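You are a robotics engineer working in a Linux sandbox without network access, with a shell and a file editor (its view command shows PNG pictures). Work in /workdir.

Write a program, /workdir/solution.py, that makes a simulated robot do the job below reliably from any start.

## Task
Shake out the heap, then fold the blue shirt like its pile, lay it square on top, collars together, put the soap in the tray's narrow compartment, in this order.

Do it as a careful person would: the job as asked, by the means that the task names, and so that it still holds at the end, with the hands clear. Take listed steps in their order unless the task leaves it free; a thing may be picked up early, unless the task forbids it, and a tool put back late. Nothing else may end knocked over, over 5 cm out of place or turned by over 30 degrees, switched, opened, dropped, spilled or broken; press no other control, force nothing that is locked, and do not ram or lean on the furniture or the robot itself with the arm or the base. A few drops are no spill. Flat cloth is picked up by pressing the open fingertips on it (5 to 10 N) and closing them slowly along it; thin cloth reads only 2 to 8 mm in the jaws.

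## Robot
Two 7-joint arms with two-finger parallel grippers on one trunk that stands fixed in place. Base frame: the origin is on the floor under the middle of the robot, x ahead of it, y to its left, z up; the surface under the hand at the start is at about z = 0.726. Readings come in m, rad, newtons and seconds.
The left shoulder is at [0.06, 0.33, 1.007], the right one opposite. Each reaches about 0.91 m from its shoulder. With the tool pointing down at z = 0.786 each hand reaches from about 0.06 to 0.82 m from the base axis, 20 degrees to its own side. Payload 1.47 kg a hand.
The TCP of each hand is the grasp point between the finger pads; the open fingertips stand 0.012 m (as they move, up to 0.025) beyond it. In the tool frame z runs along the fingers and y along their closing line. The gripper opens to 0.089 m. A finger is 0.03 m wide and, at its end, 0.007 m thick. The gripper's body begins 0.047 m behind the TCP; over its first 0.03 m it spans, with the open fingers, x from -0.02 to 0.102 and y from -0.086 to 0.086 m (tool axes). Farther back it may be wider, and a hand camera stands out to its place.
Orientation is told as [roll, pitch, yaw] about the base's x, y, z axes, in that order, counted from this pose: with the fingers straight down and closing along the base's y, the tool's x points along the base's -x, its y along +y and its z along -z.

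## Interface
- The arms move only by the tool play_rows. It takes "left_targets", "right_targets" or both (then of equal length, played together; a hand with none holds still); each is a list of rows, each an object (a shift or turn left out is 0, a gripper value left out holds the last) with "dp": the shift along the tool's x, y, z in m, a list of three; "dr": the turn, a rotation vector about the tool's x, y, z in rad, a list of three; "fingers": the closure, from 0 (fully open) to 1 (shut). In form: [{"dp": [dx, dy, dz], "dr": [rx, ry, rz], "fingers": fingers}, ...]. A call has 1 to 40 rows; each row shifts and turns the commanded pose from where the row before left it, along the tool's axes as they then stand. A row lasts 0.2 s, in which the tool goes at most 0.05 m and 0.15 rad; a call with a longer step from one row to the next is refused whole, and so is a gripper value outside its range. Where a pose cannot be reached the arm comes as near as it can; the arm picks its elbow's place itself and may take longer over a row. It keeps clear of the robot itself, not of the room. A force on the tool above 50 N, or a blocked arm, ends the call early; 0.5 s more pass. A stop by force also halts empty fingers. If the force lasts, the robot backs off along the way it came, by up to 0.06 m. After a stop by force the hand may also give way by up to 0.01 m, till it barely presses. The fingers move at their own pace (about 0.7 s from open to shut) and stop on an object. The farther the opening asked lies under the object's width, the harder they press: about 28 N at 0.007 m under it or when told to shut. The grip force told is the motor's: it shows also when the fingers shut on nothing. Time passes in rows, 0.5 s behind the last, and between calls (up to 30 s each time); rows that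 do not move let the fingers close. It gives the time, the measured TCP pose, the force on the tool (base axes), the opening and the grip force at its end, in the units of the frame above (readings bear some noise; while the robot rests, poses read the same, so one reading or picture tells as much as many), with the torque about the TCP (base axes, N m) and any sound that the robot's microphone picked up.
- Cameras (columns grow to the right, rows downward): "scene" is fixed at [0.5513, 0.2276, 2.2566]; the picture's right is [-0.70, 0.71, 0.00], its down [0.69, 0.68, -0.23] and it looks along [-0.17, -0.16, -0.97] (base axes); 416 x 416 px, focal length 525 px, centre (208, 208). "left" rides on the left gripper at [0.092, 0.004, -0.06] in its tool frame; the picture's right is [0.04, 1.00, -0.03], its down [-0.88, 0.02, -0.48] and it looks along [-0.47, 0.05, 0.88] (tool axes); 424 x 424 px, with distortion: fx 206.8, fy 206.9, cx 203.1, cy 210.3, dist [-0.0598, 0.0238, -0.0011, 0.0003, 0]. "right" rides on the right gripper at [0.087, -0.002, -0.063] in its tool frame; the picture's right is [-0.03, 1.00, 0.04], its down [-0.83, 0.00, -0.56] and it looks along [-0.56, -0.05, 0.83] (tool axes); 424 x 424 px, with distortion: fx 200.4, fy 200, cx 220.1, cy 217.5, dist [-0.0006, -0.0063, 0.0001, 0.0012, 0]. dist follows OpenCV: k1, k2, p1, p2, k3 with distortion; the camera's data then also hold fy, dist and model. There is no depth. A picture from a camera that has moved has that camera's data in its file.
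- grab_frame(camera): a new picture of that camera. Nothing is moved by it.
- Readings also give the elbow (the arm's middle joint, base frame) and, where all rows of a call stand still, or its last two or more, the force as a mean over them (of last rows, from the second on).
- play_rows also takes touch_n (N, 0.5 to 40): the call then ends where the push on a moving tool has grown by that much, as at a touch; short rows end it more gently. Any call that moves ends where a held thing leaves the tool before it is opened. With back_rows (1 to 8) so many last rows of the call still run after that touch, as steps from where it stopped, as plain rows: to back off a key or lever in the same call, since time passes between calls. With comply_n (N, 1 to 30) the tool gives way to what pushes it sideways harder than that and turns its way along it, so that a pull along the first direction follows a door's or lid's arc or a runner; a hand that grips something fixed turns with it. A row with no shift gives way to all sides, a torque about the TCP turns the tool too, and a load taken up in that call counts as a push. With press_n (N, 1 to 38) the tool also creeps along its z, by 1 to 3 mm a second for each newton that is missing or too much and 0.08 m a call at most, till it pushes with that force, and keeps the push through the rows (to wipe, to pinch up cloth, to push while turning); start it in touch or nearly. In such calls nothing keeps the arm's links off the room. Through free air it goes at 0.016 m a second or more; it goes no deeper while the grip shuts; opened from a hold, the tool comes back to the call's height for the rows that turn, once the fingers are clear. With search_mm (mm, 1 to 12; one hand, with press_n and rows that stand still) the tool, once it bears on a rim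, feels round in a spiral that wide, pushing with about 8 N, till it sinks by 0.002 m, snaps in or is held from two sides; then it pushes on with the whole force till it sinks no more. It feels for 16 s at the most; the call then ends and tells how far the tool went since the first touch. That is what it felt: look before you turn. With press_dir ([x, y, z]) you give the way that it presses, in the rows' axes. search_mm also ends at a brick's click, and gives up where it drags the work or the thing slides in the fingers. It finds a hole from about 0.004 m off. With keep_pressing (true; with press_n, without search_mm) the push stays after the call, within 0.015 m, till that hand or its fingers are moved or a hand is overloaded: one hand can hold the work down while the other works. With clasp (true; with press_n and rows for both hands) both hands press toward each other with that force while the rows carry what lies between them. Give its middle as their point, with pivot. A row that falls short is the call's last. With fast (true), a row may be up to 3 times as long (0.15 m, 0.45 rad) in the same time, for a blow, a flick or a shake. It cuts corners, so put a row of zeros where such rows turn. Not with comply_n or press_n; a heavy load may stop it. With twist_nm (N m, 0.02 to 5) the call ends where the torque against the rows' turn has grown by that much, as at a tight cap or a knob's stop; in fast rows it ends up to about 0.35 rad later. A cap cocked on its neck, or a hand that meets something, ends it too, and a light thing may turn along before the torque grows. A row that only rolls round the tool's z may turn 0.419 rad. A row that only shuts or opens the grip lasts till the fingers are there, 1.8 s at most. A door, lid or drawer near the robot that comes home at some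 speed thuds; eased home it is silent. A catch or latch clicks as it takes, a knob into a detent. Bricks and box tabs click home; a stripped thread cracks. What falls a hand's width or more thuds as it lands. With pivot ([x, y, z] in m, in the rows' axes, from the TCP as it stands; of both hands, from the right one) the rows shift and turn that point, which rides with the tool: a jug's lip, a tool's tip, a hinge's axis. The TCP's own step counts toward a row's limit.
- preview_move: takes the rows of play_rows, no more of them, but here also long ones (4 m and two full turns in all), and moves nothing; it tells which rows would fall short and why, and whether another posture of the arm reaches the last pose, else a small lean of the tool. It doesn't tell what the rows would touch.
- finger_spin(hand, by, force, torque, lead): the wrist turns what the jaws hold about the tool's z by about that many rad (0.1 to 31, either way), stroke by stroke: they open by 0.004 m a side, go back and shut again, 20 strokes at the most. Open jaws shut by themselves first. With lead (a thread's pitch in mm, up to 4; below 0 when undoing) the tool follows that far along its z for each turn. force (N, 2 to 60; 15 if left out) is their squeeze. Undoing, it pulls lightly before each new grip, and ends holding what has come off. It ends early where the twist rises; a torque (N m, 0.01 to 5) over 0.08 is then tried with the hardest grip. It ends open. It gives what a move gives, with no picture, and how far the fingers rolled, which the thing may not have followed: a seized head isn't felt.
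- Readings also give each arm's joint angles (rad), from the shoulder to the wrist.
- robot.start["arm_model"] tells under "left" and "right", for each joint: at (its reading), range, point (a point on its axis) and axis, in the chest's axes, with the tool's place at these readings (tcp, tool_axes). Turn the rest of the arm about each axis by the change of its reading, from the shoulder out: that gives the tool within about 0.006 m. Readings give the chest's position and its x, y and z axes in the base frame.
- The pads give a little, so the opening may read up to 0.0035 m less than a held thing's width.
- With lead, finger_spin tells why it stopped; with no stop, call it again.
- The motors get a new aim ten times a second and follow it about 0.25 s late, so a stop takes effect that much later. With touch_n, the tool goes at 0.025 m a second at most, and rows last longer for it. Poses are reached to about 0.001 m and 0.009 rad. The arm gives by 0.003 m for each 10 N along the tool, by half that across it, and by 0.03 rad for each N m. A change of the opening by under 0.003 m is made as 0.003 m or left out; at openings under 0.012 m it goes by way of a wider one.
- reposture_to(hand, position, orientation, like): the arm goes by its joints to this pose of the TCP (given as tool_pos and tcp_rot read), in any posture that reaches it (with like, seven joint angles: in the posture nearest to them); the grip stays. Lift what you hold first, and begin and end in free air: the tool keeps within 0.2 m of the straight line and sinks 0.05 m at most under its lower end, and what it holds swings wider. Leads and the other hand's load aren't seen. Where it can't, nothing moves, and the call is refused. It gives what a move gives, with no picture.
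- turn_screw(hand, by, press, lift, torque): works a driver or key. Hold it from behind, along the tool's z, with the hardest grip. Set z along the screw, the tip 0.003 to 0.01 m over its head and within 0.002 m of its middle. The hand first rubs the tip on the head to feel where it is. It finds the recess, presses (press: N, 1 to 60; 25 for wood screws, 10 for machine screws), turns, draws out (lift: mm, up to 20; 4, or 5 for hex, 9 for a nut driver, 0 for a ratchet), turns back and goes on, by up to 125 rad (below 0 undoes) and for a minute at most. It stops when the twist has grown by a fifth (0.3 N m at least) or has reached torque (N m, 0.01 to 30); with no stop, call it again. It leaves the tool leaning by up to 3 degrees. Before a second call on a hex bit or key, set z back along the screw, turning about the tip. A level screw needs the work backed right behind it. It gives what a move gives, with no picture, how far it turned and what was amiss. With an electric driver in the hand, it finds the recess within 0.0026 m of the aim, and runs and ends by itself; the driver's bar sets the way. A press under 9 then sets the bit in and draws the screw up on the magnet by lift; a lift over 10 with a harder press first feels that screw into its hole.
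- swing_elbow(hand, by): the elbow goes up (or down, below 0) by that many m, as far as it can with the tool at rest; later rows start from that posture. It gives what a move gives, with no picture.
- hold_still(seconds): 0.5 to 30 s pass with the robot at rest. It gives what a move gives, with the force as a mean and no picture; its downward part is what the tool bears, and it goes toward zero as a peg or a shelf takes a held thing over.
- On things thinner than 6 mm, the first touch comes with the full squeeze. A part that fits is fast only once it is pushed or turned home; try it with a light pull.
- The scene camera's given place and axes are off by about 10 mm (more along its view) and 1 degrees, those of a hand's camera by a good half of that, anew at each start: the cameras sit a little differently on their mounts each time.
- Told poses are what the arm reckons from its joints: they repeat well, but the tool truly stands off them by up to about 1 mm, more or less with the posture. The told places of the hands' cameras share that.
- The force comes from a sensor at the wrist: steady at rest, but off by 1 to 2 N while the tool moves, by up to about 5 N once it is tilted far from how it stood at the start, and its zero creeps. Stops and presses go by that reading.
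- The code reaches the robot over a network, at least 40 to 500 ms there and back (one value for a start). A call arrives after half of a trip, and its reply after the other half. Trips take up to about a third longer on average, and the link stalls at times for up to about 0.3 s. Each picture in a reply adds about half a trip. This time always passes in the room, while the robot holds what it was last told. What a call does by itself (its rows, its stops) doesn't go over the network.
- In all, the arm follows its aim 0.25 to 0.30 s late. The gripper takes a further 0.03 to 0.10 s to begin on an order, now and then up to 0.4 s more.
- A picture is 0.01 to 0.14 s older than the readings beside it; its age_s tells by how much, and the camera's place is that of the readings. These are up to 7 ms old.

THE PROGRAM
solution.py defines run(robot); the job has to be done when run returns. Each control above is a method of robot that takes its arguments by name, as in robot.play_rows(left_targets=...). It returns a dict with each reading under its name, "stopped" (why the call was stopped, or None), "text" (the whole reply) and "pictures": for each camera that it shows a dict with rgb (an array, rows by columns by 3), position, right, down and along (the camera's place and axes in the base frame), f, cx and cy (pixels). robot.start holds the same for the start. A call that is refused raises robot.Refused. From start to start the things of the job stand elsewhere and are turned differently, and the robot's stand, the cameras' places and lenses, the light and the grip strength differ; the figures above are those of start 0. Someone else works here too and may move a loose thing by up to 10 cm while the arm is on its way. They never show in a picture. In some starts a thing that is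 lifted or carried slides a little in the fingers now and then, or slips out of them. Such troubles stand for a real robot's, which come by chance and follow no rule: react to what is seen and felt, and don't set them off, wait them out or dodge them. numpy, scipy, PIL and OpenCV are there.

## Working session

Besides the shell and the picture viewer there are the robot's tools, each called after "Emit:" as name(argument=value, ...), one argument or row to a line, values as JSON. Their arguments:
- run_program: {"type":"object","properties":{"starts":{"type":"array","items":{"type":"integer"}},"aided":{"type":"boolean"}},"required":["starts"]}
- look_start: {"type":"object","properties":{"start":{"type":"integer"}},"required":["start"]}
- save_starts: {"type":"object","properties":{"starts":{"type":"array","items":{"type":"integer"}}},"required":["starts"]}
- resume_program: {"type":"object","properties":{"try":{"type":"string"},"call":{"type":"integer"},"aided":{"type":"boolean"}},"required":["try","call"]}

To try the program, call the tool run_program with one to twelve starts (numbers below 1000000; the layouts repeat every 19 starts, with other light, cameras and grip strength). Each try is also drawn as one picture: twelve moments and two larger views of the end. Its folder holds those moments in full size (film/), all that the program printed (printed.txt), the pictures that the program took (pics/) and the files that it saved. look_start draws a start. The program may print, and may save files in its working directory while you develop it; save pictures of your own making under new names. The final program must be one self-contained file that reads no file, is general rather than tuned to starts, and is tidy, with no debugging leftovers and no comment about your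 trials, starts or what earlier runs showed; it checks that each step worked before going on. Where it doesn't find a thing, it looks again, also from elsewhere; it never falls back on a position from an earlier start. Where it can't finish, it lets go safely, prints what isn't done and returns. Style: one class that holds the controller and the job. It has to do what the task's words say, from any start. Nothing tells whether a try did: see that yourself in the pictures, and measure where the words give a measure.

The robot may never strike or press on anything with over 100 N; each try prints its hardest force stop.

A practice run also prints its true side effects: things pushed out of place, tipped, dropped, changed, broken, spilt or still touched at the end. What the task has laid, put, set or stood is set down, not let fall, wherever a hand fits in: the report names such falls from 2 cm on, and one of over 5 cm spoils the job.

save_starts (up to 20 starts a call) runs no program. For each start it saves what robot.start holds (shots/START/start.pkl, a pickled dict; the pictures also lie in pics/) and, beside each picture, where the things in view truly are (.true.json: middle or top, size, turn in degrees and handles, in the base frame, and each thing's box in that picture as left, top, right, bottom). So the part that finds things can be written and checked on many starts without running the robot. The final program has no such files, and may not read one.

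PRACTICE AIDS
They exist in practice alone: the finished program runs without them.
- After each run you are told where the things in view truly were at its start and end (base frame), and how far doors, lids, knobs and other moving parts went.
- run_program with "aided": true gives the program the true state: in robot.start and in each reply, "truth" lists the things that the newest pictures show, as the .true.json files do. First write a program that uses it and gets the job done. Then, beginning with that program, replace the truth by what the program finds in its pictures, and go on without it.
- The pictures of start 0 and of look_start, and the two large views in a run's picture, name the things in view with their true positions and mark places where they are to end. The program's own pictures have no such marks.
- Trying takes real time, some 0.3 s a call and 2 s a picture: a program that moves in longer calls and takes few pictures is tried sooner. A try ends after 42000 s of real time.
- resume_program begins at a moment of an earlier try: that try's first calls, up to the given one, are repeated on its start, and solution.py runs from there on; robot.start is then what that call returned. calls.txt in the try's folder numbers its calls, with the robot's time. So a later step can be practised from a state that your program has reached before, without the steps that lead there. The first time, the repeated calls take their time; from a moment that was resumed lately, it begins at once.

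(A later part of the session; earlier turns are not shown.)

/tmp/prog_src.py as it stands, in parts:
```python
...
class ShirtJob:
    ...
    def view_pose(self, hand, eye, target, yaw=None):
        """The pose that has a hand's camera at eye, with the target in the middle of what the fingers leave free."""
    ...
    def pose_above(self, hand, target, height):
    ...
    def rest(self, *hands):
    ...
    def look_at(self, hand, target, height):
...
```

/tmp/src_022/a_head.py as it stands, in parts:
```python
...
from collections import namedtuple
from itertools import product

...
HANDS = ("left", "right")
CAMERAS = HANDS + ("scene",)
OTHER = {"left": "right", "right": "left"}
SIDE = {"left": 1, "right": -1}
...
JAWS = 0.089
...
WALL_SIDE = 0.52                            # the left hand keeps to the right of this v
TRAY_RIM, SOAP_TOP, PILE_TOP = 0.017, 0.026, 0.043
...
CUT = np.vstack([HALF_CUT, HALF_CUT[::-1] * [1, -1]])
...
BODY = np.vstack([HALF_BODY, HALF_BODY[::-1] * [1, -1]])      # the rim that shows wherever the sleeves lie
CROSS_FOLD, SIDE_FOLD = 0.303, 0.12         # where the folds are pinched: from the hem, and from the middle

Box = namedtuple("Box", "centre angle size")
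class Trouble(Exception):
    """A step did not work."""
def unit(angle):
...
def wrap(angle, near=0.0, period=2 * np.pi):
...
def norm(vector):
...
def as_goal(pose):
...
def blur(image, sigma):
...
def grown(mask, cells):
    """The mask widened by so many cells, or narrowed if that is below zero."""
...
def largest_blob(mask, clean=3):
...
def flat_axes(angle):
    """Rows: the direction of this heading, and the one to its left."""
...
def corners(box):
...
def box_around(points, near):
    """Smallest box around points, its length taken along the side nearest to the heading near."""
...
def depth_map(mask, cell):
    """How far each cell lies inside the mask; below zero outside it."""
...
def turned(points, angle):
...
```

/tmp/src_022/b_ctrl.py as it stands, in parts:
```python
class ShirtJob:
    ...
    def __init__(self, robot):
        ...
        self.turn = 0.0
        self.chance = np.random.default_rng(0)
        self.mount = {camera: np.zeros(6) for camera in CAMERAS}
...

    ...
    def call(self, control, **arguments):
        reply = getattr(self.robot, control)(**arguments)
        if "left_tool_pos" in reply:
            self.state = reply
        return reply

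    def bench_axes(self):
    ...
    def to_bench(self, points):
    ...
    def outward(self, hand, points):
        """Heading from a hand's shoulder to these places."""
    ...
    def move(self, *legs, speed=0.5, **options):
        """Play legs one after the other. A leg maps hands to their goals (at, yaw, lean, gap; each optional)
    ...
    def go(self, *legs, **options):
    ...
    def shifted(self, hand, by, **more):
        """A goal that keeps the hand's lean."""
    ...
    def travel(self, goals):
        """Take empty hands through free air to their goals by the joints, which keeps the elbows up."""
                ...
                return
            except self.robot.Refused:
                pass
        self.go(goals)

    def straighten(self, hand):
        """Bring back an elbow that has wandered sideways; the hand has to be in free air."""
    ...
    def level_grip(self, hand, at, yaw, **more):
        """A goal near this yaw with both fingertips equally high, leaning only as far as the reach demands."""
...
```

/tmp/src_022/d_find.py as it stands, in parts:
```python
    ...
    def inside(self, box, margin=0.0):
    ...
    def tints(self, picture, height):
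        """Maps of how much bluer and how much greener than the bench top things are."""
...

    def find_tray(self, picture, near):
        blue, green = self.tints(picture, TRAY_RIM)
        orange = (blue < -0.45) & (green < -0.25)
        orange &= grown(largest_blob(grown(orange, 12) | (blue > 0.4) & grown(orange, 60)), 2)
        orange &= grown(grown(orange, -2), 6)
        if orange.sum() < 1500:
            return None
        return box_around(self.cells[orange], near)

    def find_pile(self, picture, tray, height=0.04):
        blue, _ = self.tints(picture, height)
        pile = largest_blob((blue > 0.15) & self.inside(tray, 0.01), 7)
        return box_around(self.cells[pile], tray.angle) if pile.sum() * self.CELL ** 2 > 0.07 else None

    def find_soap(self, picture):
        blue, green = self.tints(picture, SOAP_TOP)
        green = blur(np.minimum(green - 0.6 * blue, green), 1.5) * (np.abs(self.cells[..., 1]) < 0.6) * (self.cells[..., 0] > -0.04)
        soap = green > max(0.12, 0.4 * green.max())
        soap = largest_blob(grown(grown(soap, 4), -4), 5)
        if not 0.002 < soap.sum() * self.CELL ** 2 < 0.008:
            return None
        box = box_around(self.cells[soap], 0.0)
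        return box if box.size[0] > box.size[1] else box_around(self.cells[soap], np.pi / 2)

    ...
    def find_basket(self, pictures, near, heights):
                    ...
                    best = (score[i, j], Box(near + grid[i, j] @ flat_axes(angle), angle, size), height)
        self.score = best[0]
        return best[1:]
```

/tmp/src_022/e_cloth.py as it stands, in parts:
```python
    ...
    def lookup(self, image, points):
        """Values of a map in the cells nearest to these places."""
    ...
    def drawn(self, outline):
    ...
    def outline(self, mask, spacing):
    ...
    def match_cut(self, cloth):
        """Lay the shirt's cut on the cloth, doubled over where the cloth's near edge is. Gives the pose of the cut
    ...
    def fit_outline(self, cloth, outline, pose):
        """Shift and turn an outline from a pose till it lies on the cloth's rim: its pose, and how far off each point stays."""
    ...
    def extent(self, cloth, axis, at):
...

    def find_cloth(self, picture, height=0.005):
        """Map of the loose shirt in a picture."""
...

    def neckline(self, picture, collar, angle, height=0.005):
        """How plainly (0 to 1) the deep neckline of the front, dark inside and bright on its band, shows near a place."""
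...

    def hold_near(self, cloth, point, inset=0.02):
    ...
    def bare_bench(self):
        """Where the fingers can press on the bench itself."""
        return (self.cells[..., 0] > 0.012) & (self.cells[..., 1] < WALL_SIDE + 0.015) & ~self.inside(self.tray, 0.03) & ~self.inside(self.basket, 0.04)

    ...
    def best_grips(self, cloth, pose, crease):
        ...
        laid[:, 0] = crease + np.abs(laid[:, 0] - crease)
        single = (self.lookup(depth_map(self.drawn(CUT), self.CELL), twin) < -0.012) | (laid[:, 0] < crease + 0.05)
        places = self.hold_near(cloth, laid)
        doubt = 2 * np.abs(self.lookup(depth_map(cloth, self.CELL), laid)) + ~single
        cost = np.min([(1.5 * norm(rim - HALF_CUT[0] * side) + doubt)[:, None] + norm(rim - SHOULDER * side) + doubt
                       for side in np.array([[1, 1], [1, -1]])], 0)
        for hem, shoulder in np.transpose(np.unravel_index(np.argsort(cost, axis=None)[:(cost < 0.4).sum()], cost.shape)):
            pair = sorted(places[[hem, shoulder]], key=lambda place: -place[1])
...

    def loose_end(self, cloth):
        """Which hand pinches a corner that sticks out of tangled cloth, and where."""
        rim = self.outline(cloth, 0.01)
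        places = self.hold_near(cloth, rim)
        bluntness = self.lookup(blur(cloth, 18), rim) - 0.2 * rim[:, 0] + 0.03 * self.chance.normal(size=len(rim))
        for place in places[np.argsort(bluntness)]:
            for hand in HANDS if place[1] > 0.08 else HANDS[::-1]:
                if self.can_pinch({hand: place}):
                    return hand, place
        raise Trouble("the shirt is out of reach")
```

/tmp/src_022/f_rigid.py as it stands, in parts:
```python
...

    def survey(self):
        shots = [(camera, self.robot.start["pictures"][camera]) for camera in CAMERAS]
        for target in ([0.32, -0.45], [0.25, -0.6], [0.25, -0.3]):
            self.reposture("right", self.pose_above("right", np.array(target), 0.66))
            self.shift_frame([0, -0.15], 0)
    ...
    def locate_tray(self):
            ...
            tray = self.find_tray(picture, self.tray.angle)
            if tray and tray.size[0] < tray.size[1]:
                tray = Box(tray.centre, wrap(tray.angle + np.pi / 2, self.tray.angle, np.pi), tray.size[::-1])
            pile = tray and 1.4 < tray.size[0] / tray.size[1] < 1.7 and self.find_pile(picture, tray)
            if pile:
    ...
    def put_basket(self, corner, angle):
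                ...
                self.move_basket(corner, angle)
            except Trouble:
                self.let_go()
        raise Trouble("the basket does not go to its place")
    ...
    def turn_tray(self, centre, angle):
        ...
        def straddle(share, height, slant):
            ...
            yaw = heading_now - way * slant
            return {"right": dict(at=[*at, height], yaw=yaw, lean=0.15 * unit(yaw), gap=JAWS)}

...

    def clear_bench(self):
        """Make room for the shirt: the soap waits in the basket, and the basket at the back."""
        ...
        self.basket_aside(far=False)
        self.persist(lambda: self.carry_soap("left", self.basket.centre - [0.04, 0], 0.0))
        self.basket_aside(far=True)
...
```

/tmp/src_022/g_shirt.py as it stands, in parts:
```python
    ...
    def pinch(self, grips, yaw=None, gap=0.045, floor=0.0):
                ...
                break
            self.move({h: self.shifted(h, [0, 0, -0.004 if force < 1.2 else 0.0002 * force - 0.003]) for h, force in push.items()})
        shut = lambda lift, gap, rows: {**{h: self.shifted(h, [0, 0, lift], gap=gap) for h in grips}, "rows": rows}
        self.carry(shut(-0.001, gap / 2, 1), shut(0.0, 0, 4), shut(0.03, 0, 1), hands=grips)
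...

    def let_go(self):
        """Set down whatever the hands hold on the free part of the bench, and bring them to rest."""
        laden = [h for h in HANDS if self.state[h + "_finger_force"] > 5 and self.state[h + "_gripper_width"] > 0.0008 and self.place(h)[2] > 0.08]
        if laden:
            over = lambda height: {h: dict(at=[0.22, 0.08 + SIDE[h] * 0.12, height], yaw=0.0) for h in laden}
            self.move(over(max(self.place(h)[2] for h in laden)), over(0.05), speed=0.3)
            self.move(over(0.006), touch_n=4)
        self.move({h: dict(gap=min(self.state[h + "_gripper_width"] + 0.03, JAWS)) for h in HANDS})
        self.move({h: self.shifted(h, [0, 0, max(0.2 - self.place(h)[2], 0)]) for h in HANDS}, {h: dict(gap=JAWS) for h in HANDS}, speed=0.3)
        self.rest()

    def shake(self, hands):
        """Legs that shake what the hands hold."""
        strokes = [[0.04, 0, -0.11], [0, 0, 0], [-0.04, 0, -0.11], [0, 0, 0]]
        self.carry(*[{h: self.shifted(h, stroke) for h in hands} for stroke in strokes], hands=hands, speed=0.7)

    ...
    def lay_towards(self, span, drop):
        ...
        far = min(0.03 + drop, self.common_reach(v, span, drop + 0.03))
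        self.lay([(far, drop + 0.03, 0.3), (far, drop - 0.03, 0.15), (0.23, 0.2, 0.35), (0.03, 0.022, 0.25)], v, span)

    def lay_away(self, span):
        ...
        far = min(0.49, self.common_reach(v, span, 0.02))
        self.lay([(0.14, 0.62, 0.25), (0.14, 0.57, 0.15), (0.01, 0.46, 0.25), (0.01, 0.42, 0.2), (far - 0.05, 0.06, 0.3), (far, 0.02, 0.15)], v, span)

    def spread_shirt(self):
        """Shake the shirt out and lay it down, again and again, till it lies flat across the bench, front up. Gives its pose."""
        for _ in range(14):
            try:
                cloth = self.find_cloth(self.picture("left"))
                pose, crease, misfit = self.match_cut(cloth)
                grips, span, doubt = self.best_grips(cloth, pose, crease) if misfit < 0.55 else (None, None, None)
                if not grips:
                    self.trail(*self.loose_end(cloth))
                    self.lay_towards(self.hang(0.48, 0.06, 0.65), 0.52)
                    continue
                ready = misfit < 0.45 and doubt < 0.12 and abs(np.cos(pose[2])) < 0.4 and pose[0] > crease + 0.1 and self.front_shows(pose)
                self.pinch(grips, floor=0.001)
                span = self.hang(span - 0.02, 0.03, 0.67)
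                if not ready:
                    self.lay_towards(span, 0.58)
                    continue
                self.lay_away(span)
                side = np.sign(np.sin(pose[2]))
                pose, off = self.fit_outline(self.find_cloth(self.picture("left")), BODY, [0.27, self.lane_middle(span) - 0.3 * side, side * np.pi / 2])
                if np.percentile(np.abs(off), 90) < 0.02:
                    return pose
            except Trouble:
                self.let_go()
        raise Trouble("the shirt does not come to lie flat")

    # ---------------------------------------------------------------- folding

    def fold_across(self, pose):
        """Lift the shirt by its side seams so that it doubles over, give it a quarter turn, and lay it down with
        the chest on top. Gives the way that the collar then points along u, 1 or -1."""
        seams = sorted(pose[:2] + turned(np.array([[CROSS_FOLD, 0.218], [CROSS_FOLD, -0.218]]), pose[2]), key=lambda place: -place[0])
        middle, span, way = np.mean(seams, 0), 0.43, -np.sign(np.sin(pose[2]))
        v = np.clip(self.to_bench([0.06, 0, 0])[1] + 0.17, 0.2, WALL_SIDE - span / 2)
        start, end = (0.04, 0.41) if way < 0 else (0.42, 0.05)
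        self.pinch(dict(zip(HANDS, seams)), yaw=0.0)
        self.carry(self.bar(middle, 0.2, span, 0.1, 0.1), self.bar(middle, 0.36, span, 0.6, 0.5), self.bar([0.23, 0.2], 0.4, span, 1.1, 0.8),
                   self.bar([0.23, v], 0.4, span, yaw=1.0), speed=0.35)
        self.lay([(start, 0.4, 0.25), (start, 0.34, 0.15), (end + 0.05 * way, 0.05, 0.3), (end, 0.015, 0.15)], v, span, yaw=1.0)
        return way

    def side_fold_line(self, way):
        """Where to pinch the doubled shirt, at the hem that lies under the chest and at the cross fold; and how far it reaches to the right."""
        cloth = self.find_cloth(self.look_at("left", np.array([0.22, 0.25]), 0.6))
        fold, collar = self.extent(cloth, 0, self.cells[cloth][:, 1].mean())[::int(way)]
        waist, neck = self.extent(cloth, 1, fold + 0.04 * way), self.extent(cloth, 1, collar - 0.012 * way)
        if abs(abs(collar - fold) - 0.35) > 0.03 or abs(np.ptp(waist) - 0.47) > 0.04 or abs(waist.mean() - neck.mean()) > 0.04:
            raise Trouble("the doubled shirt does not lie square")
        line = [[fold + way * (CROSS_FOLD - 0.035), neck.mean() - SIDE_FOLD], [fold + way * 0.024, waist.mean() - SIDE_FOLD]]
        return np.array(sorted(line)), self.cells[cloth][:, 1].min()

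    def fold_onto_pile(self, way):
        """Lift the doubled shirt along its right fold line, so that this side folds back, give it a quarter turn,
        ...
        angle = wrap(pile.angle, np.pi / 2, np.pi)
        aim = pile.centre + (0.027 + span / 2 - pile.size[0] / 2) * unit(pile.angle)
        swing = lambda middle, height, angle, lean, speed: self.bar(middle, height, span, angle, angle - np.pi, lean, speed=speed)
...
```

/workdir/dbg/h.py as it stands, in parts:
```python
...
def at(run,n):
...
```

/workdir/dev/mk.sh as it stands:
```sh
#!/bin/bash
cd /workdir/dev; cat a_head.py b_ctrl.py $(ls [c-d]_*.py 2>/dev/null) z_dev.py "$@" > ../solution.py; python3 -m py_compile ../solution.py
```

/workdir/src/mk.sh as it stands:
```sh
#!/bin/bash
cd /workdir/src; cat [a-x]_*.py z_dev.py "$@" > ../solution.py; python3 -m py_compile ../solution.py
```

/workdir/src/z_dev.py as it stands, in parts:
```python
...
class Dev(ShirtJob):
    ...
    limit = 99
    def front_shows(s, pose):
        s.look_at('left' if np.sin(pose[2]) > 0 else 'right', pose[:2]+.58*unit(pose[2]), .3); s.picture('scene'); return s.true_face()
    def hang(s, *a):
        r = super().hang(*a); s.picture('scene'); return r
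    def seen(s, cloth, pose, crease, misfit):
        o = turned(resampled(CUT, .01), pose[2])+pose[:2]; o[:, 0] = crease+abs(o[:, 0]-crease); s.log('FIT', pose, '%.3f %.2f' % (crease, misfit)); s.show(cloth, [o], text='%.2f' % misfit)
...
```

View /workdir/dbg/t.png

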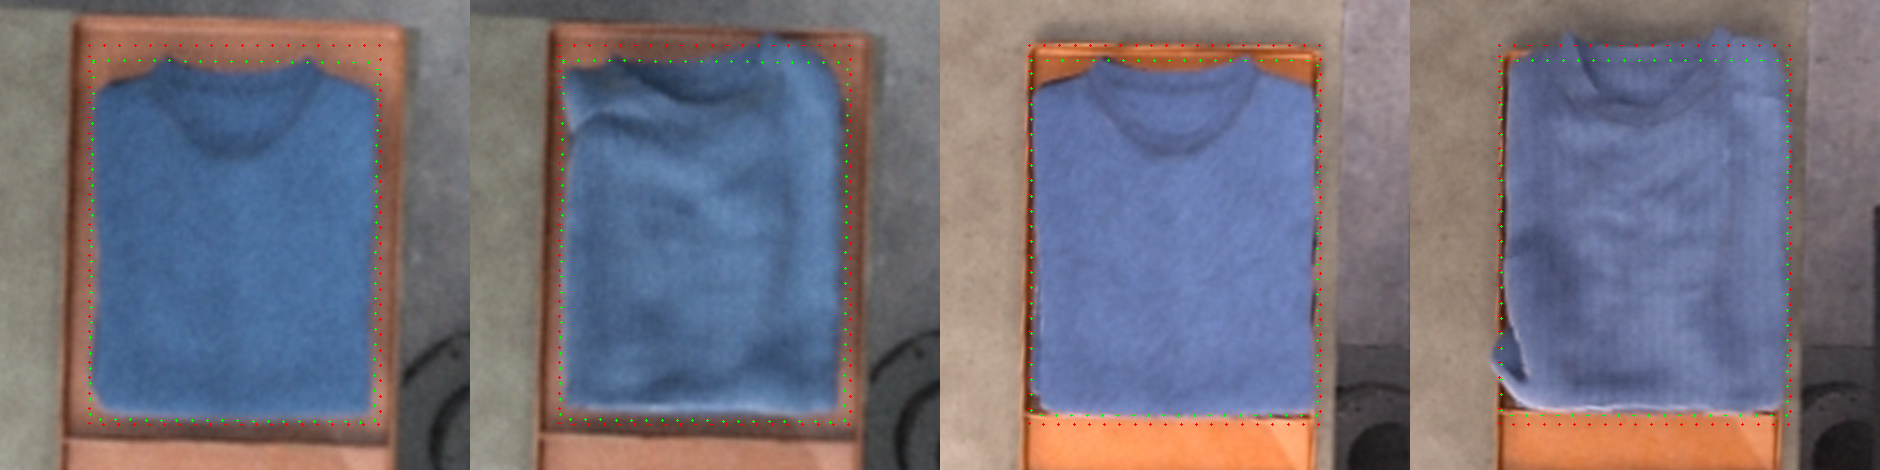

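```bash
cd /workdir; cp -r src /tmp/src_022; cat > src/h_job.py <<'E'
    # ---------------------------------------------------------------- the job

    def persist(self, step, tries=4):
        for left in range(tries)[::-1]:
            try:
                return step()
            except Trouble:
                if not left:
                    raise
                self.let_go()

    def stack_shirt(self, tries=4):
        """Shake out, fold and stack the shirt; begin anew while the result is not neat."""
        for left in range(tries)[::-1]:
            way = self.persist(lambda: self.fold_across(self.spread_shirt()))
            try:
                self.fold_onto_pile(way)
                return self.check_packet()
            except Trouble:
                if not left:
                    raise
                self.let_go()
                self.persist(self.take_back)

    def work(self):
        """Do the job. After a step that fails, only the tidying up is still done."""
        steps = [("finding the things", lambda: self.persist(self.survey)), ("making room for the shirt", self.clear_bench),
                 ("shaking out, folding and stacking the shirt", self.stack_shirt), ("putting the tray back", self.tray_back),
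                 ("putting the soap in the tray", self.store_soap), ("putting the basket back", self.basket_back)]
        for name, step in steps:
            try:
                step()
            except Trouble as trouble:
                print(f"Not done: {name} ({trouble}).")
                self.let_go()
                if not self.basket_home:
                    print("Not done: the shirt and the soap.")
                    return
E
./ed <<'E'
sub('a_head.py',
'''CROSS_FOLD, SIDE_FOLD = 0.303, 0.12         # where the folds are pinched: from the hem, and from the middle
''','''SHIRT_LENGTH = 0.675
''',
'''        self.chance = ''','''        self.tray = self.tray_home = self.pile = self.basket = self.basket_home = self.basket_rim = self.soap_place = None
        self.chance = ''')
sub('b_ctrl.py','''        reply = getattr(self.robot, control)(**arguments)
''','''        try:
            reply = getattr(self.robot, control)(**arguments)
        except self.robot.Refused as refusal:
            raise Trouble(str(refusal)) from refusal
''','''            except self.robot.Refused:
                pass''','''            except Trouble:
                pass''')
sub('d_find.py','        self.score = best[0]\n','')
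put('''
    def find_tray(self, picture, near):
        """The tray's box. Once its size is known, it is placed by its narrow compartment, which no shirt hides."""
        blue, green = self.tints(picture, TRAY_RIM)
        orange = (blue < -0.45) & (green < -0.25)
        orange &= grown(largest_blob(grown(orange, 12) | (blue > 0.4) & grown(orange, 60)), 2)
        orange &= grown(grown(orange, -2), 6)
        if orange.sum() < 1500:
            return None
        if not self.tray_home:
            return box_around(self.cells[orange], near)
        core, size = largest_blob(grown(grown(orange, 3), -16)), self.tray_home.size
        if not core.any():
            return None
        strip = box_around(self.cells[core], near)
        angle = wrap(strip.angle + np.pi / 2 * (strip.size[0] > strip.size[1]), near, np.pi)
        seen = box_around(self.cells[orange], angle)
        if abs(seen.angle - angle) > 0.15:
            seen = box_around(self.cells[orange & grown(core, 22)], angle)
        if abs(seen.size[1] - size[1]) > 0.03:
            return None
        return Box(seen.centre + (size[0] - seen.size[0]) / 2 * unit(seen.angle), seen.angle, size)
''')
sub('f_rigid.py','''            if tray and tray.size[0] < tray.size[1]:
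                tray = Box(tray.centre, wrap(tray.angle + np.pi / 2, self.tray.angle, np.pi), tray.size[::-1])
''','','''    def survey(self):
''','''    def survey(self):
        """Look round with both hands, calibrate the cameras, and find the bench, the tray and the basket."""
        self.mount, self.tray_home = {camera: np.zeros(6) for camera in CAMERAS}, None
''','lean=0.15 * unit(yaw), gap=JAWS','lean=0.25 * unit(yaw), gap=JAWS',
'self.carry_soap("left", self.basket.centre - [0.04, 0], 0.0)','self.carry_soap("left", [self.basket.centre - [0.04, 0]], 0.12)')
sub('d_find.py','0.002 < soap.sum()','0.001 < soap.sum()')
put('''
    def carry_soap(self, hand, route, height, yaw=0.0, tilt=(0, 0)):
        """Take the soap across its width, carry it along a route at this height, set it down at the end, and see that it lies there."""
        def over(place, height, yaw=yaw, **more):
            goal = self.level_grip(hand, [*place, height], yaw, **more)
            return {hand: {**goal, "lean": goal["lean"] + tilt * unit(yaw + np.pi / 2) ** 2}}

        soap, target = self.locate_soap(hand), np.array(route[-1])
        grip = lambda height: over(soap.centre, height, wrap(soap.angle, -0.7, np.pi), gap=0.072)
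        self.travel(grip(0.15))
        self.go(grip(0.035), speed=0.2)
        self.go(grip(0.01), touch_n=6)
        self.move({hand: dict(gap=0.015)})
        self.holds_soap(hand)
        self.go(grip(height) | {hand: self.shifted(hand, [0, 0, height - 0.01])}, *[over(place, height) for place in route], over(target, 0.032), speed=0.24)
        self.holds_soap(hand)
        self.move(over(target, 0.006), touch_n=3)
        self.soap_place = target
        self.move({hand: dict(gap=self.state[hand + "_gripper_width"] + 0.012)})
        self.move({hand: self.shifted(hand, [0, 0, 0.14])}, {hand: dict(gap=JAWS)}, speed=0.2)
        if (np.abs(flat_axes(yaw) @ (self.locate_soap(hand).centre - target)) > [0.035, 0.013]).any():
            raise Trouble("the soap does not lie where it was set")

    def holds_soap(self, hand):
        if not 0.019 < self.state[hand + "_gripper_width"] < 0.06:
            raise Trouble("the soap is not in the jaws")
'''.replace('grip(height) | ','').replace('holds_soap','check_soap_held'))
put('''
    def tray_back(self):
        self.put_tray(self.tray_home.centre, self.tray_home.angle)

    def basket_back(self):
        self.put_basket(corners(self.basket_home)[2], self.basket_home.angle)
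        self.rest()

    def store_soap(self):
        """Pass the soap from the basket to the right hand by way of the bench. That hand brings it along the narrow
        compartment, leaning away from the pile."""
        self.basket_aside(far=False)
        self.soap_place = self.basket.centre - [0.04, 0]
        self.persist(lambda: self.carry_soap("left", [[0.19, self.to_bench([0.06, 0, 0])[1]]], 0.12))
        self.travel({"left": as_goal(self.pose_above("left", self.basket.centre, 0.55))})
        self.locate_tray()
        route = self.tray.centre + np.array([[0.039 - self.tray.size[0] / 2, side] for side in (0.24, -0.07)]) @ flat_axes(self.tray.angle)
        self.persist(lambda: self.carry_soap("right", route, 0.048, self.tray.angle - np.pi / 2, (0.15, 0)))
        self.rest("right")
''','clear_bench')
sub('e_cloth.py','~self.inside(self.tray, 0.03)','~self.inside(self.tray, 0.042)',
'''        doubt = 2 * np.abs(self.lookup(depth_map(cloth, self.CELL), laid)) + ~single
''','''        doubt = 2 * np.abs(self.lookup(depth_map(cloth, self.CELL), laid)) + np.where(laid[:, 0] < crease + 0.06, 0.1, ~single)
''','''(self.lookup(depth_map(self.drawn(CUT), self.CELL), twin) < -0.012) | (laid[:, 0] < crease + 0.05)''','''self.lookup(depth_map(self.drawn(CUT), self.CELL), twin) < -0.012''',
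'(cost < 0.4)','(cost < 0.45)')
put('''
    def loose_end(self, cloth):
        """Which hand pinches a corner that sticks out of tangled cloth, where and how high. A shirt that is
        not on the bench is felt for on the pile."""
        if not cloth.any():
            return "right", self.pile.centre, PILE_TOP + 0.006
        rim = self.outline(cloth, 0.01)
        places = self.hold_near(cloth, rim)
        bluntness = self.lookup(blur(cloth, 18), rim) - 0.2 * rim[:, 0] + 0.03 * self.chance.normal(size=len(rim))
        for place in places[np.argsort(bluntness)]:
            for hand in HANDS if place[1] > 0.08 else HANDS[::-1]:
                if self.can_pinch({hand: place}):
                    return hand, place, 0.006
        raise Trouble("the shirt is out of reach")
''')
put('''
    def locate_shirt(self):
        """Map of the loose shirt from the first camera that sees enough of it on the bench; else an empty one."""
        for camera in CAMERAS:
            cloth = self.find_cloth(self.picture(camera))
            if (grown(cloth, -12) & self.bare_bench()).any():
                return cloth
        return np.zeros_like(cloth)
''','find_cloth')
sub('g_shirt.py','''            self.move({h: self.shifted(h, [0, 0, -0.004 if force < 1.2 else 0.0002 * force - 0.003]) for h, force in push.items()})
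''','''            self.move({h: self.shifted(h, [0, 0, -0.004 if force < 1.2 else 0.00045 * (force - 8)]) for h, force in push.items()})
''')
put('''
    def let_go(self):
        """Set down whatever the hands hold on the free part of the bench, and bring them to rest."""
        laden = [h for h in HANDS if self.state[h + "_finger_force"] > 5 and self.state[h + "_gripper_width"] > 0.0008 and self.place(h)[2] > 0.08]
        with suppress(Trouble):
            if laden:
                self.travel({h: dict(at=[0.2, 0.08 + SIDE[h] * 0.38, 0.45], yaw=0.0) for h in HANDS if h not in laden})
                over = lambda height: {h: dict(at=[0.25, 0.14 + SIDE[h] * 0.13 * (len(laden) - 1), height], yaw=0.0) for h in laden}
                self.move(over(0.6), over(0.05), speed=0.3)
                self.move(over(0.006), touch_n=4)
        with suppress(Trouble):
            self.move({h: dict(gap=min(self.state[h + "_gripper_width"] + 0.03, JAWS)) for h in HANDS})
            self.move({h: self.shifted(h, [0, 0, max(0.2 - self.place(h)[2], 0)]) for h in HANDS}, {h: dict(gap=JAWS) for h in HANDS}, speed=0.3)
            self.rest()
''')
sub('a_head.py','from itertools','from contextlib import suppress\nfrom itertools')
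put('''
    def trail(self, hand, place, floor):
        """Hoist the shirt, trail its lowest end on the bench, and pinch that with the other hand."""
        other, side = OTHER[hand], SIDE[hand]
        top = self.hoist(hand, place, floor)
        end = top + [0, 0.46 * side, -0.46]
        self.carry({hand: dict(at=end, yaw=self.outward(hand, end))}, hands=[hand], speed=0.35)
        cloth = self.find_cloth(self.picture(other)) & (side * (self.cells[..., 1] - top[1]) < 0.28)
        if not cloth.any():
            raise Trouble("the shirt's end is not found")
        points = self.cells[cloth]
        self.pinch({other: self.hold_near(cloth, points[norm(points - end[:2]).argmax()])}, floor=0.003)
''')
put('''
    def hoist(self, hand, place, floor):
        """Lift the shirt clear of the bench in one hand and shake it, with the other hand watching. Gives the hand's place."""
        other, side = OTHER[hand], SIDE[hand]
        top = np.array([0.24, 0.11 - 0.11 * side, 0.82])
        self.travel({other: as_goal(self.view_pose(other, np.array([0.16, top[1] - 0.24 * side, 0.5]), top[:2] + [0.05, 0], 0.5 * side))})
        self.pinch({hand: place}, floor=floor)
        self.carry({hand: self.shifted(hand, [0, 0, 0.2 + 6 * floor])}, {hand: dict(at=top, yaw=self.outward(hand, top))}, hands=[hand])
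        self.shake([hand])
        return top
''','shake')
sub('g_shirt.py','''        """Legs that shake what the hands hold."""
''','')
put('''
    def spread_shirt(self):
        """Shake the shirt out and lay it down, again and again, till it lies flat across the bench, front up. Gives its pose."""
        other_face = 1.0
        for _ in range(12):
            cloth, grips = self.locate_shirt(), None
            if cloth.sum() * self.CELL ** 2 > 0.14:
                pose, crease, misfit = self.match_cut(cloth)
                if misfit < 0.55:
                    grips, span, doubt = self.best_grips(cloth, pose, crease)
            if not grips:
                self.trail(*self.loose_end(cloth))
                self.lay_towards(self.hang(0.48, 0.06, 0.65), 0.52)
                continue
            ready = misfit < 0.45 and doubt < 0.15 and abs(np.cos(pose[2])) < 0.4 and min(place[0] for place in grips.values()) > crease + 0.25
            if ready:
                face = self.collar_shows("left" if np.sin(pose[2]) > 0 else "right", pose[:2] + SHIRT_LENGTH * unit(pose[2]), pose[2])
                ready, other_face = face > min(0.55, other_face + 0.15), face
            self.pinch(grips, floor=0.001)
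            span = self.hang(span - 0.02, 0.03, 0.67)
            if not ready:
                self.lay_towards(span, 0.58)
                continue
            self.lay_away(span)
            side = np.sign(np.sin(pose[2]))
            pose, off = self.fit_outline(self.locate_shirt(), BODY, [0.27, self.lane_middle(span) - 0.3 * side, side * np.pi / 2])
            if np.percentile(np.abs(off), 90) < 0.02:
                return pose
        raise Trouble("the shirt does not come to lie flat")
''')
put('''
    def collar_shows(self, hand, collar, angle, height=0.005):
        """Look at the collar from close by: how plainly its front shows."""
        return self.neckline(self.look_at(hand, collar - 0.08 * unit(angle), 0.3 + height), collar, angle, height)
''','neckline')
put('''
    def fold_across(self, pose):
        """Lift the shirt by its side seams so that it doubles over to the pile's length, give it a quarter turn, and lay
        it down with the chest on top. Gives the way that the collar then points along u, 1 or -1."""
        seams = sorted(pose[:2] + turned(np.array([[SHIRT_LENGTH - self.pile.size[0], side] for side in (0.218, -0.218)]), pose[2]), key=lambda place: -place[0])
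        middle, span, way = np.mean(seams, 0), self.SPAN, -np.sign(np.sin(pose[2]))
        v = np.clip(self.to_bench([0.06, 0, 0])[1] + 0.17, 0.2, WALL_SIDE - 0.02 - span / 2)
        start, end = (0.04, 0.40) if way < 0 else (0.41, 0.05)
        self.pinch(dict(zip(HANDS, seams)), yaw=0.0)
        taken = {h: self.pose(h) for h in HANDS}

        def swing(middle, height, angle, speed):
            leg = self.bar(middle, height, span, angle, speed=speed)
            for h in HANDS:
                leg[h].update(yaw=taken[h][3] + self.TWIST * angle, lean=turned(taken[h][4:], angle) * self.KEEP)
            return leg

        self.carry(swing(middle, 0.2, 0.1, 0.35), swing(middle, 0.36, 0.6, 0.35), swing([0.23, 0.2], 0.4, 1.1, 0.35), swing([0.23, v], 0.4, np.pi / 2, 0.35))
        path = [(start, 0.4, 0.25), (start, 0.33, 0.15), (end + 0.05 * way, 0.05, 0.3), (end, 0.015, 0.15)]
        self.lay(*[swing([u, v], height, np.pi / 2, speed) for u, height, speed in path])
        self.side_fold_line(way)
        return way
''')
put('''
    def lay(self, *legs):
        for h in HANDS:
            self.straighten(h)
        self.carry(*legs)
        self.release()
''')
sub('g_shirt.py','''        self.lay([(far, drop + 0.03, 0.3), (far, drop - 0.03, 0.15), (0.23, 0.2, 0.35), (0.03, 0.022, 0.25)], v, span)
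''','''        path = [(far, drop + 0.03, 0.3), (far, drop - 0.03, 0.15), (0.23, 0.2, 0.35), (0.03, 0.022, 0.25)]
        self.lay(*[self.bar([u, v], height, span, speed=speed) for u, height, speed in path])
''','''        self.lay([(0.14, 0.62, 0.25), (0.14, 0.57, 0.15), (0.01, 0.46, 0.25), (0.01, 0.42, 0.2), (far - 0.05, 0.06, 0.3), (far, 0.02, 0.15)], v, span)
''','''        path = [(0.14, 0.62, 0.25), (0.14, 0.57, 0.15), (0.01, 0.46, 0.25), (0.01, 0.42, 0.2), (far - 0.05, 0.06, 0.3), (far, 0.02, 0.15)]
        self.lay(*[self.bar([u, v], height, span, speed=speed) for u, height, speed in path])
''','''        fold, collar = self.extent(cloth, 0, self.cells[cloth][:, 1].mean())[::int(way)]
''','''        fold, collar = self.extent(cloth, 0, self.extent(cloth, 1, 0.22).mean())[::int(way)]
''','abs(abs(collar - fold) - 0.35) > 0.03','abs(abs(collar - fold) + 0.012 - self.pile.size[0]) > 0.02',
'''        line = [[fold + way * (CROSS_FOLD - 0.035), neck.mean() - SIDE_FOLD], [fold + way * 0.024, waist.mean() - SIDE_FOLD]]
''','''        hem, aside = SHIRT_LENGTH - 0.012 - abs(collar - fold), self.pile.size[1] / 2 - 0.019
        line = [[fold + way * (hem - 0.04), neck.mean() - aside], [fold + way * 0.024, waist.mean() - aside]]
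''','(0.027 + span / 2','(0.023 + span / 2')
put('''
    def check_packet(self):
        """See that the folded shirt keeps within the pile's edges, with its collar in the middle over the pile's."""
        pile, height = self.pile, PILE_TOP + 0.015
        blue, _ = self.tints(self.look_at("right", pile.centre, 0.55), height)
        packet = largest_blob((blue > 0.25) & self.inside(pile, 0.12), 5)
        if (packet & ~self.inside(pile, 0.02)).sum() > 10:
            raise Trouble("the folded shirt sticks out over its pile")
        if self.collar_shows("right", pile.centre + pile.size[0] / 2 * unit(pile.angle), pile.angle, height) < 0.4:
            raise Trouble("the collar does not show in the middle")
        self.rest("right")

    def take_back(self):
        """Lift the shirt from wherever it lies, set it down on the free part of the bench, and put the tray back."""
        hand, place, floor = self.loose_end(self.locate_shirt())
        self.hoist(hand, place, floor)
        self.carry(*[{hand: dict(at=[0.25, 0.23, height])} for height in (0.7, 0.05)], hands=[hand], speed=0.35)
        self.release(hand)
        self.rest()
        self.tray_back()
''','fold_onto_pile')
sub('z_dev.py','''    def front_shows(s, pose):
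        s.look_at('left' if np.sin(pose[2]) > 0 else 'right', pose[:2]+.58*unit(pose[2]), .3); s.picture('scene'); return s.true_face()
    def hang(s, *a):
        r = super().hang(*a); s.picture('scene'); return r
''','''    SPAN, TWIST, KEEP = 0.435, 1.0, 1.0
    def neckline(s, *a):
        r = super().neckline(*a); s.log('NECK %.2f' % r, 'blue shirt' in s.truth and s.true_face())
        return float(s.true_face() or a[3] > .02) if hasattr(s.robot, 'warn') else r
    def check_packet(s):
        s.picture('right'); s.show(lines=[corners(s.pile)], height=.058); super().check_packet()
''')
E
cat > /tmp/e.py <<'E'
def experiment(c):
    c.limit = 14; c.work(); c.picture('right'); c.show(height=.058); c.picture('left'); c.show()
E
src/mk.sh /tmp/e.py; cd dbg; python3 - <<'E'
from h import *
for r,ns in (('022_12',(169,177,-1)),('022_3',(161,169,-1))):
    for n in ns:
        c,p,tr=at(r,n); T=tr['orange van tray']; print(r,n,c.find_tray(p,c.tray.angle),c.to_bench(T['centre'])[:2],'%.3f'%wrap(np.radians(T['yaw']+90)-c.turn,c.tray.angle,np.pi))
E
```

```text
022_12 169 Box(centre=array([ 0.285, -0.426]), angle=np.float64(0.0), size=array([0.518, 0.336])) [ 0.284 -0.425] 0.001
022_12 177 Box(centre=array([ 0.181, -0.365]), angle=np.float64(-1.5461099823810551), size=array([0.515, 0.337])) [ 0.18  -0.365] -1.552
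022_12 -1 Box(centre=array([ 0.182, -0.365]), angle=np.float64(-1.545801534231364), size=array([0.513, 0.335])) [ 0.18  -0.365] -1.552
022_3 161 Box(centre=array([ 0.326, -0.389]), angle=np.float64(-0.023805064877836735), size=array([0.458, 0.296])) [ 0.327 -0.387] -0.033
022_3 169 Box(centre=array([ 0.178, -0.308]), angle=np.float64(-1.5490606192272407), size=array([0.455, 0.297])) [ 0.179 -0.307] -1.552
022_3 -1 Box(centre=array([ 0.174, -0.127]), angle=np.float64(-1.5707963267948963), size=array([0.098, 0.296])) [ 0.179 -0.307] -1.552Traceback (most recent call last):
  File "<stdin>", line 2, in <module>
  File "/workdir/dbg/ed.py", line 4, in sub
    assert s.count(a) == 1, (s.count(a), a); s = s.replace(a, b)
           ^^^^^^^^^^^^^^^
AssertionError: (0, '        self.chance = ')
```

```bash
cd /workdir/sim; wc -l *.py; grep -n "def \|^class " standin.py; grep -n "def flat" -A12 *.py | head -40; grep -n "def controller" -A25 standin.py
```

```text
  260 cloth.py
   25 gen.py
  185 jit.py
   62 lab.py
   11 r1.py
    7 sh.py
  117 standin.py
   13 t1.py
   14 t2.py
   14 t3.py
   18 t4.py
   13 t5.py
   12 t6.py
   18 tfit.py
   10 tj.py
    7 v1.py
  786 total
6:def unit(a): return np.array([np.cos(a), np.sin(a)])
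7:def ax(a): return np.array([unit(a), unit(a+np.pi/2)])
8:def quad(b): return b[0]+np.array([[1, 1], [1, -1], [-1, -1], [-1, 1]])*b[2]/2@ax(b[1])
9:def wrap(a): return (a+np.pi) % (2*np.pi)-np.pi
10:def key(x, y): return X[np.linalg.norm(UV-[x, y], axis=1).argmin(), :3].astype(float)
11:class Robot(Mock):
12:    def __init__(s, i, seed=0, **par):
23:    def base(s, p): return np.asarray(p, float)@s.B.T+s.o
24:    def tip(s, h): p, R = fk(h, s.q[h])[:2]; return (p+.025*R[:, 2]-s.o)@s.B, s.B.T@R
25:    def pile(s): t = s.box['tray']; return t[0]+.028*unit(t[1]), t[1], np.array([.35, .286])
26:    def solids(s):
28:    def floor(s, p):
31:    def push(s, h): p = s.tip(h)[0]; return max(s.floor(p)-p[2]-.013*(s.w[h]/.089)**4, 0)*3300 if not s.held[h] else 0
32:    def reply(s, text=''):
36:    def jaws(s, h, want):
49:    def follow(s, dt):
63:    def play_rows(s, fast=False, touch_n=None, **k):
88:    def grab_frame(s, camera):
93:        def prism(b, top, col, foot=0):
106:def controller(r, path='/workdir/solution.py'):
109:        def calibrate(s, shots): s.origin[2] = r.o[2]+.002
110:        def find_bench(s, *a): s.origin[:2] = r.o[:2]; s.turn = r.a
111:        def find_basket(s, *a): return m.Box(*r.box['basket']), .085
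112:        def front_shows(s, *a): return s.true_face()
113:        def cleared(s):
cloth.py:209:    def flat(s, at=(.25, -.2), ang=np.pi/2, up=1):
cloth.py-210-        ey = np.array([np.cos(ang), np.sin(ang)]); ex = np.array([ey[1], -ey[0]])*up
cloth.py-211-        X[:N, :2] = at+UV[:, :1]*ex+UV[:, 1:]*ey; X[:N, 2] = s.p['th']*(1.2+up*np.array([.6, -.6, 0])[PLY]); V[:] = 0; W[:] = 1; s.grips = {}; s.t = 0
cloth.py-212-    def save(s): return X.copy(), V.copy(), W.copy(), {h: dict(g) for h, g in s.grips.items()}
cloth.py-213-    def load(s, st): X[:], V[:], W[:] = st[:3]; s.grips = {h: dict(g) for h, g in st[3].items()}
cloth.py-214-    def run(s, dur, goals={}):
cloth.py-215-        """goals: hand -> (tip place, 3x3 axes or None), reached linearly"""
cloth.py-216-        n = max(1, round(dur/.008)); PINV[:] = 0
cloth.py-217-        for h, g in s.grips.items():
cloth.py-218-            p, R = goals.get(h, (g['p'], None)); R = g['R'] if R is None else R; g['p'], g['R'] = np.array(p, float), R
cloth.py-219-            PINV[g['i'], :3] = (p+g['o']@R.T-X[g['i'], :3])/(n*.008)
cloth.py-220-        for _ in range(n): broad_(); narrow_(); refresh_(); steps_(); refresh_(); steps_()
cloth.py-221-        s.t += n*.008
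106:def controller(r, path='/workdir/solution.py'):
107-    m = load(path)
108-    class Sim(m.Dev):
109-        def calibrate(s, shots): s.origin[2] = r.o[2]+.002
110-        def find_bench(s, *a): s.origin[:2] = r.o[:2]; s.turn = r.a
111-        def find_basket(s, *a): return m.Box(*r.box['basket']), .085
112-        def front_shows(s, *a): return s.true_face()
113-        def cleared(s):
114-            s.origin[:] = r.o; s.turn = r.a; s.tray = s.tray_home = m.Box(*r.box['tray']); s.pile = m.Box(*r.pile()); s.basket_home = m.Box(*r.box['basket']); s.basket_rim = .085
115-            b = r.box['basket']; v = .58-b[2][1]; b[:2] = np.array([min(s.farthest('left', v, .055, .005)-.075, .55), v])+b[2]/2, 0.; s.basket = m.Box(*b); r.box['soap'][:2] = b[0]-[.04, 0], 0.
116-            for h in M: s.reposture(h, s.rest_pose(h))
117-    return Sim(r), m
```

```bash
cd /workdir; d=$(ls -td /tmp/bash_jobs.*/* | head -4); for x in $d; do ls -la $x; done; grep -rl "check_soap_held" /tmp 2>/dev/null | head; grep -n "self.chance =" src/*; sed -i 's#(echo "from dbg.ed import \*"; cat) | python3 -#(echo "from dbg.ed import *"; cat) | tee /tmp/last_ed.py | python3 -#' ed; cat ed
```

```text
total 16
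drwx------ 2 agent agent 4096 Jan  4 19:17 .
drwx------ 3 agent agent 4096 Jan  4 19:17 ..
-rw-r--r-- 1 agent agent    5 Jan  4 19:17 pid
-rw-r--r-- 1 agent agent    0 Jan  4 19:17 stderr
-rw-r--r-- 1 agent agent    0 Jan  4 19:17 stdout
-rw-r--r-- 1 agent agent  312 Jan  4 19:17 waiter
src/b_ctrl.py:16:        self.chance = np.random.default_rng(0)
#!/bin/bash
cd /workdir; (echo "from dbg.ed import *"; cat) | tee /tmp/last_ed.py | python3 - && src/mk.sh /tmp/e.py
```

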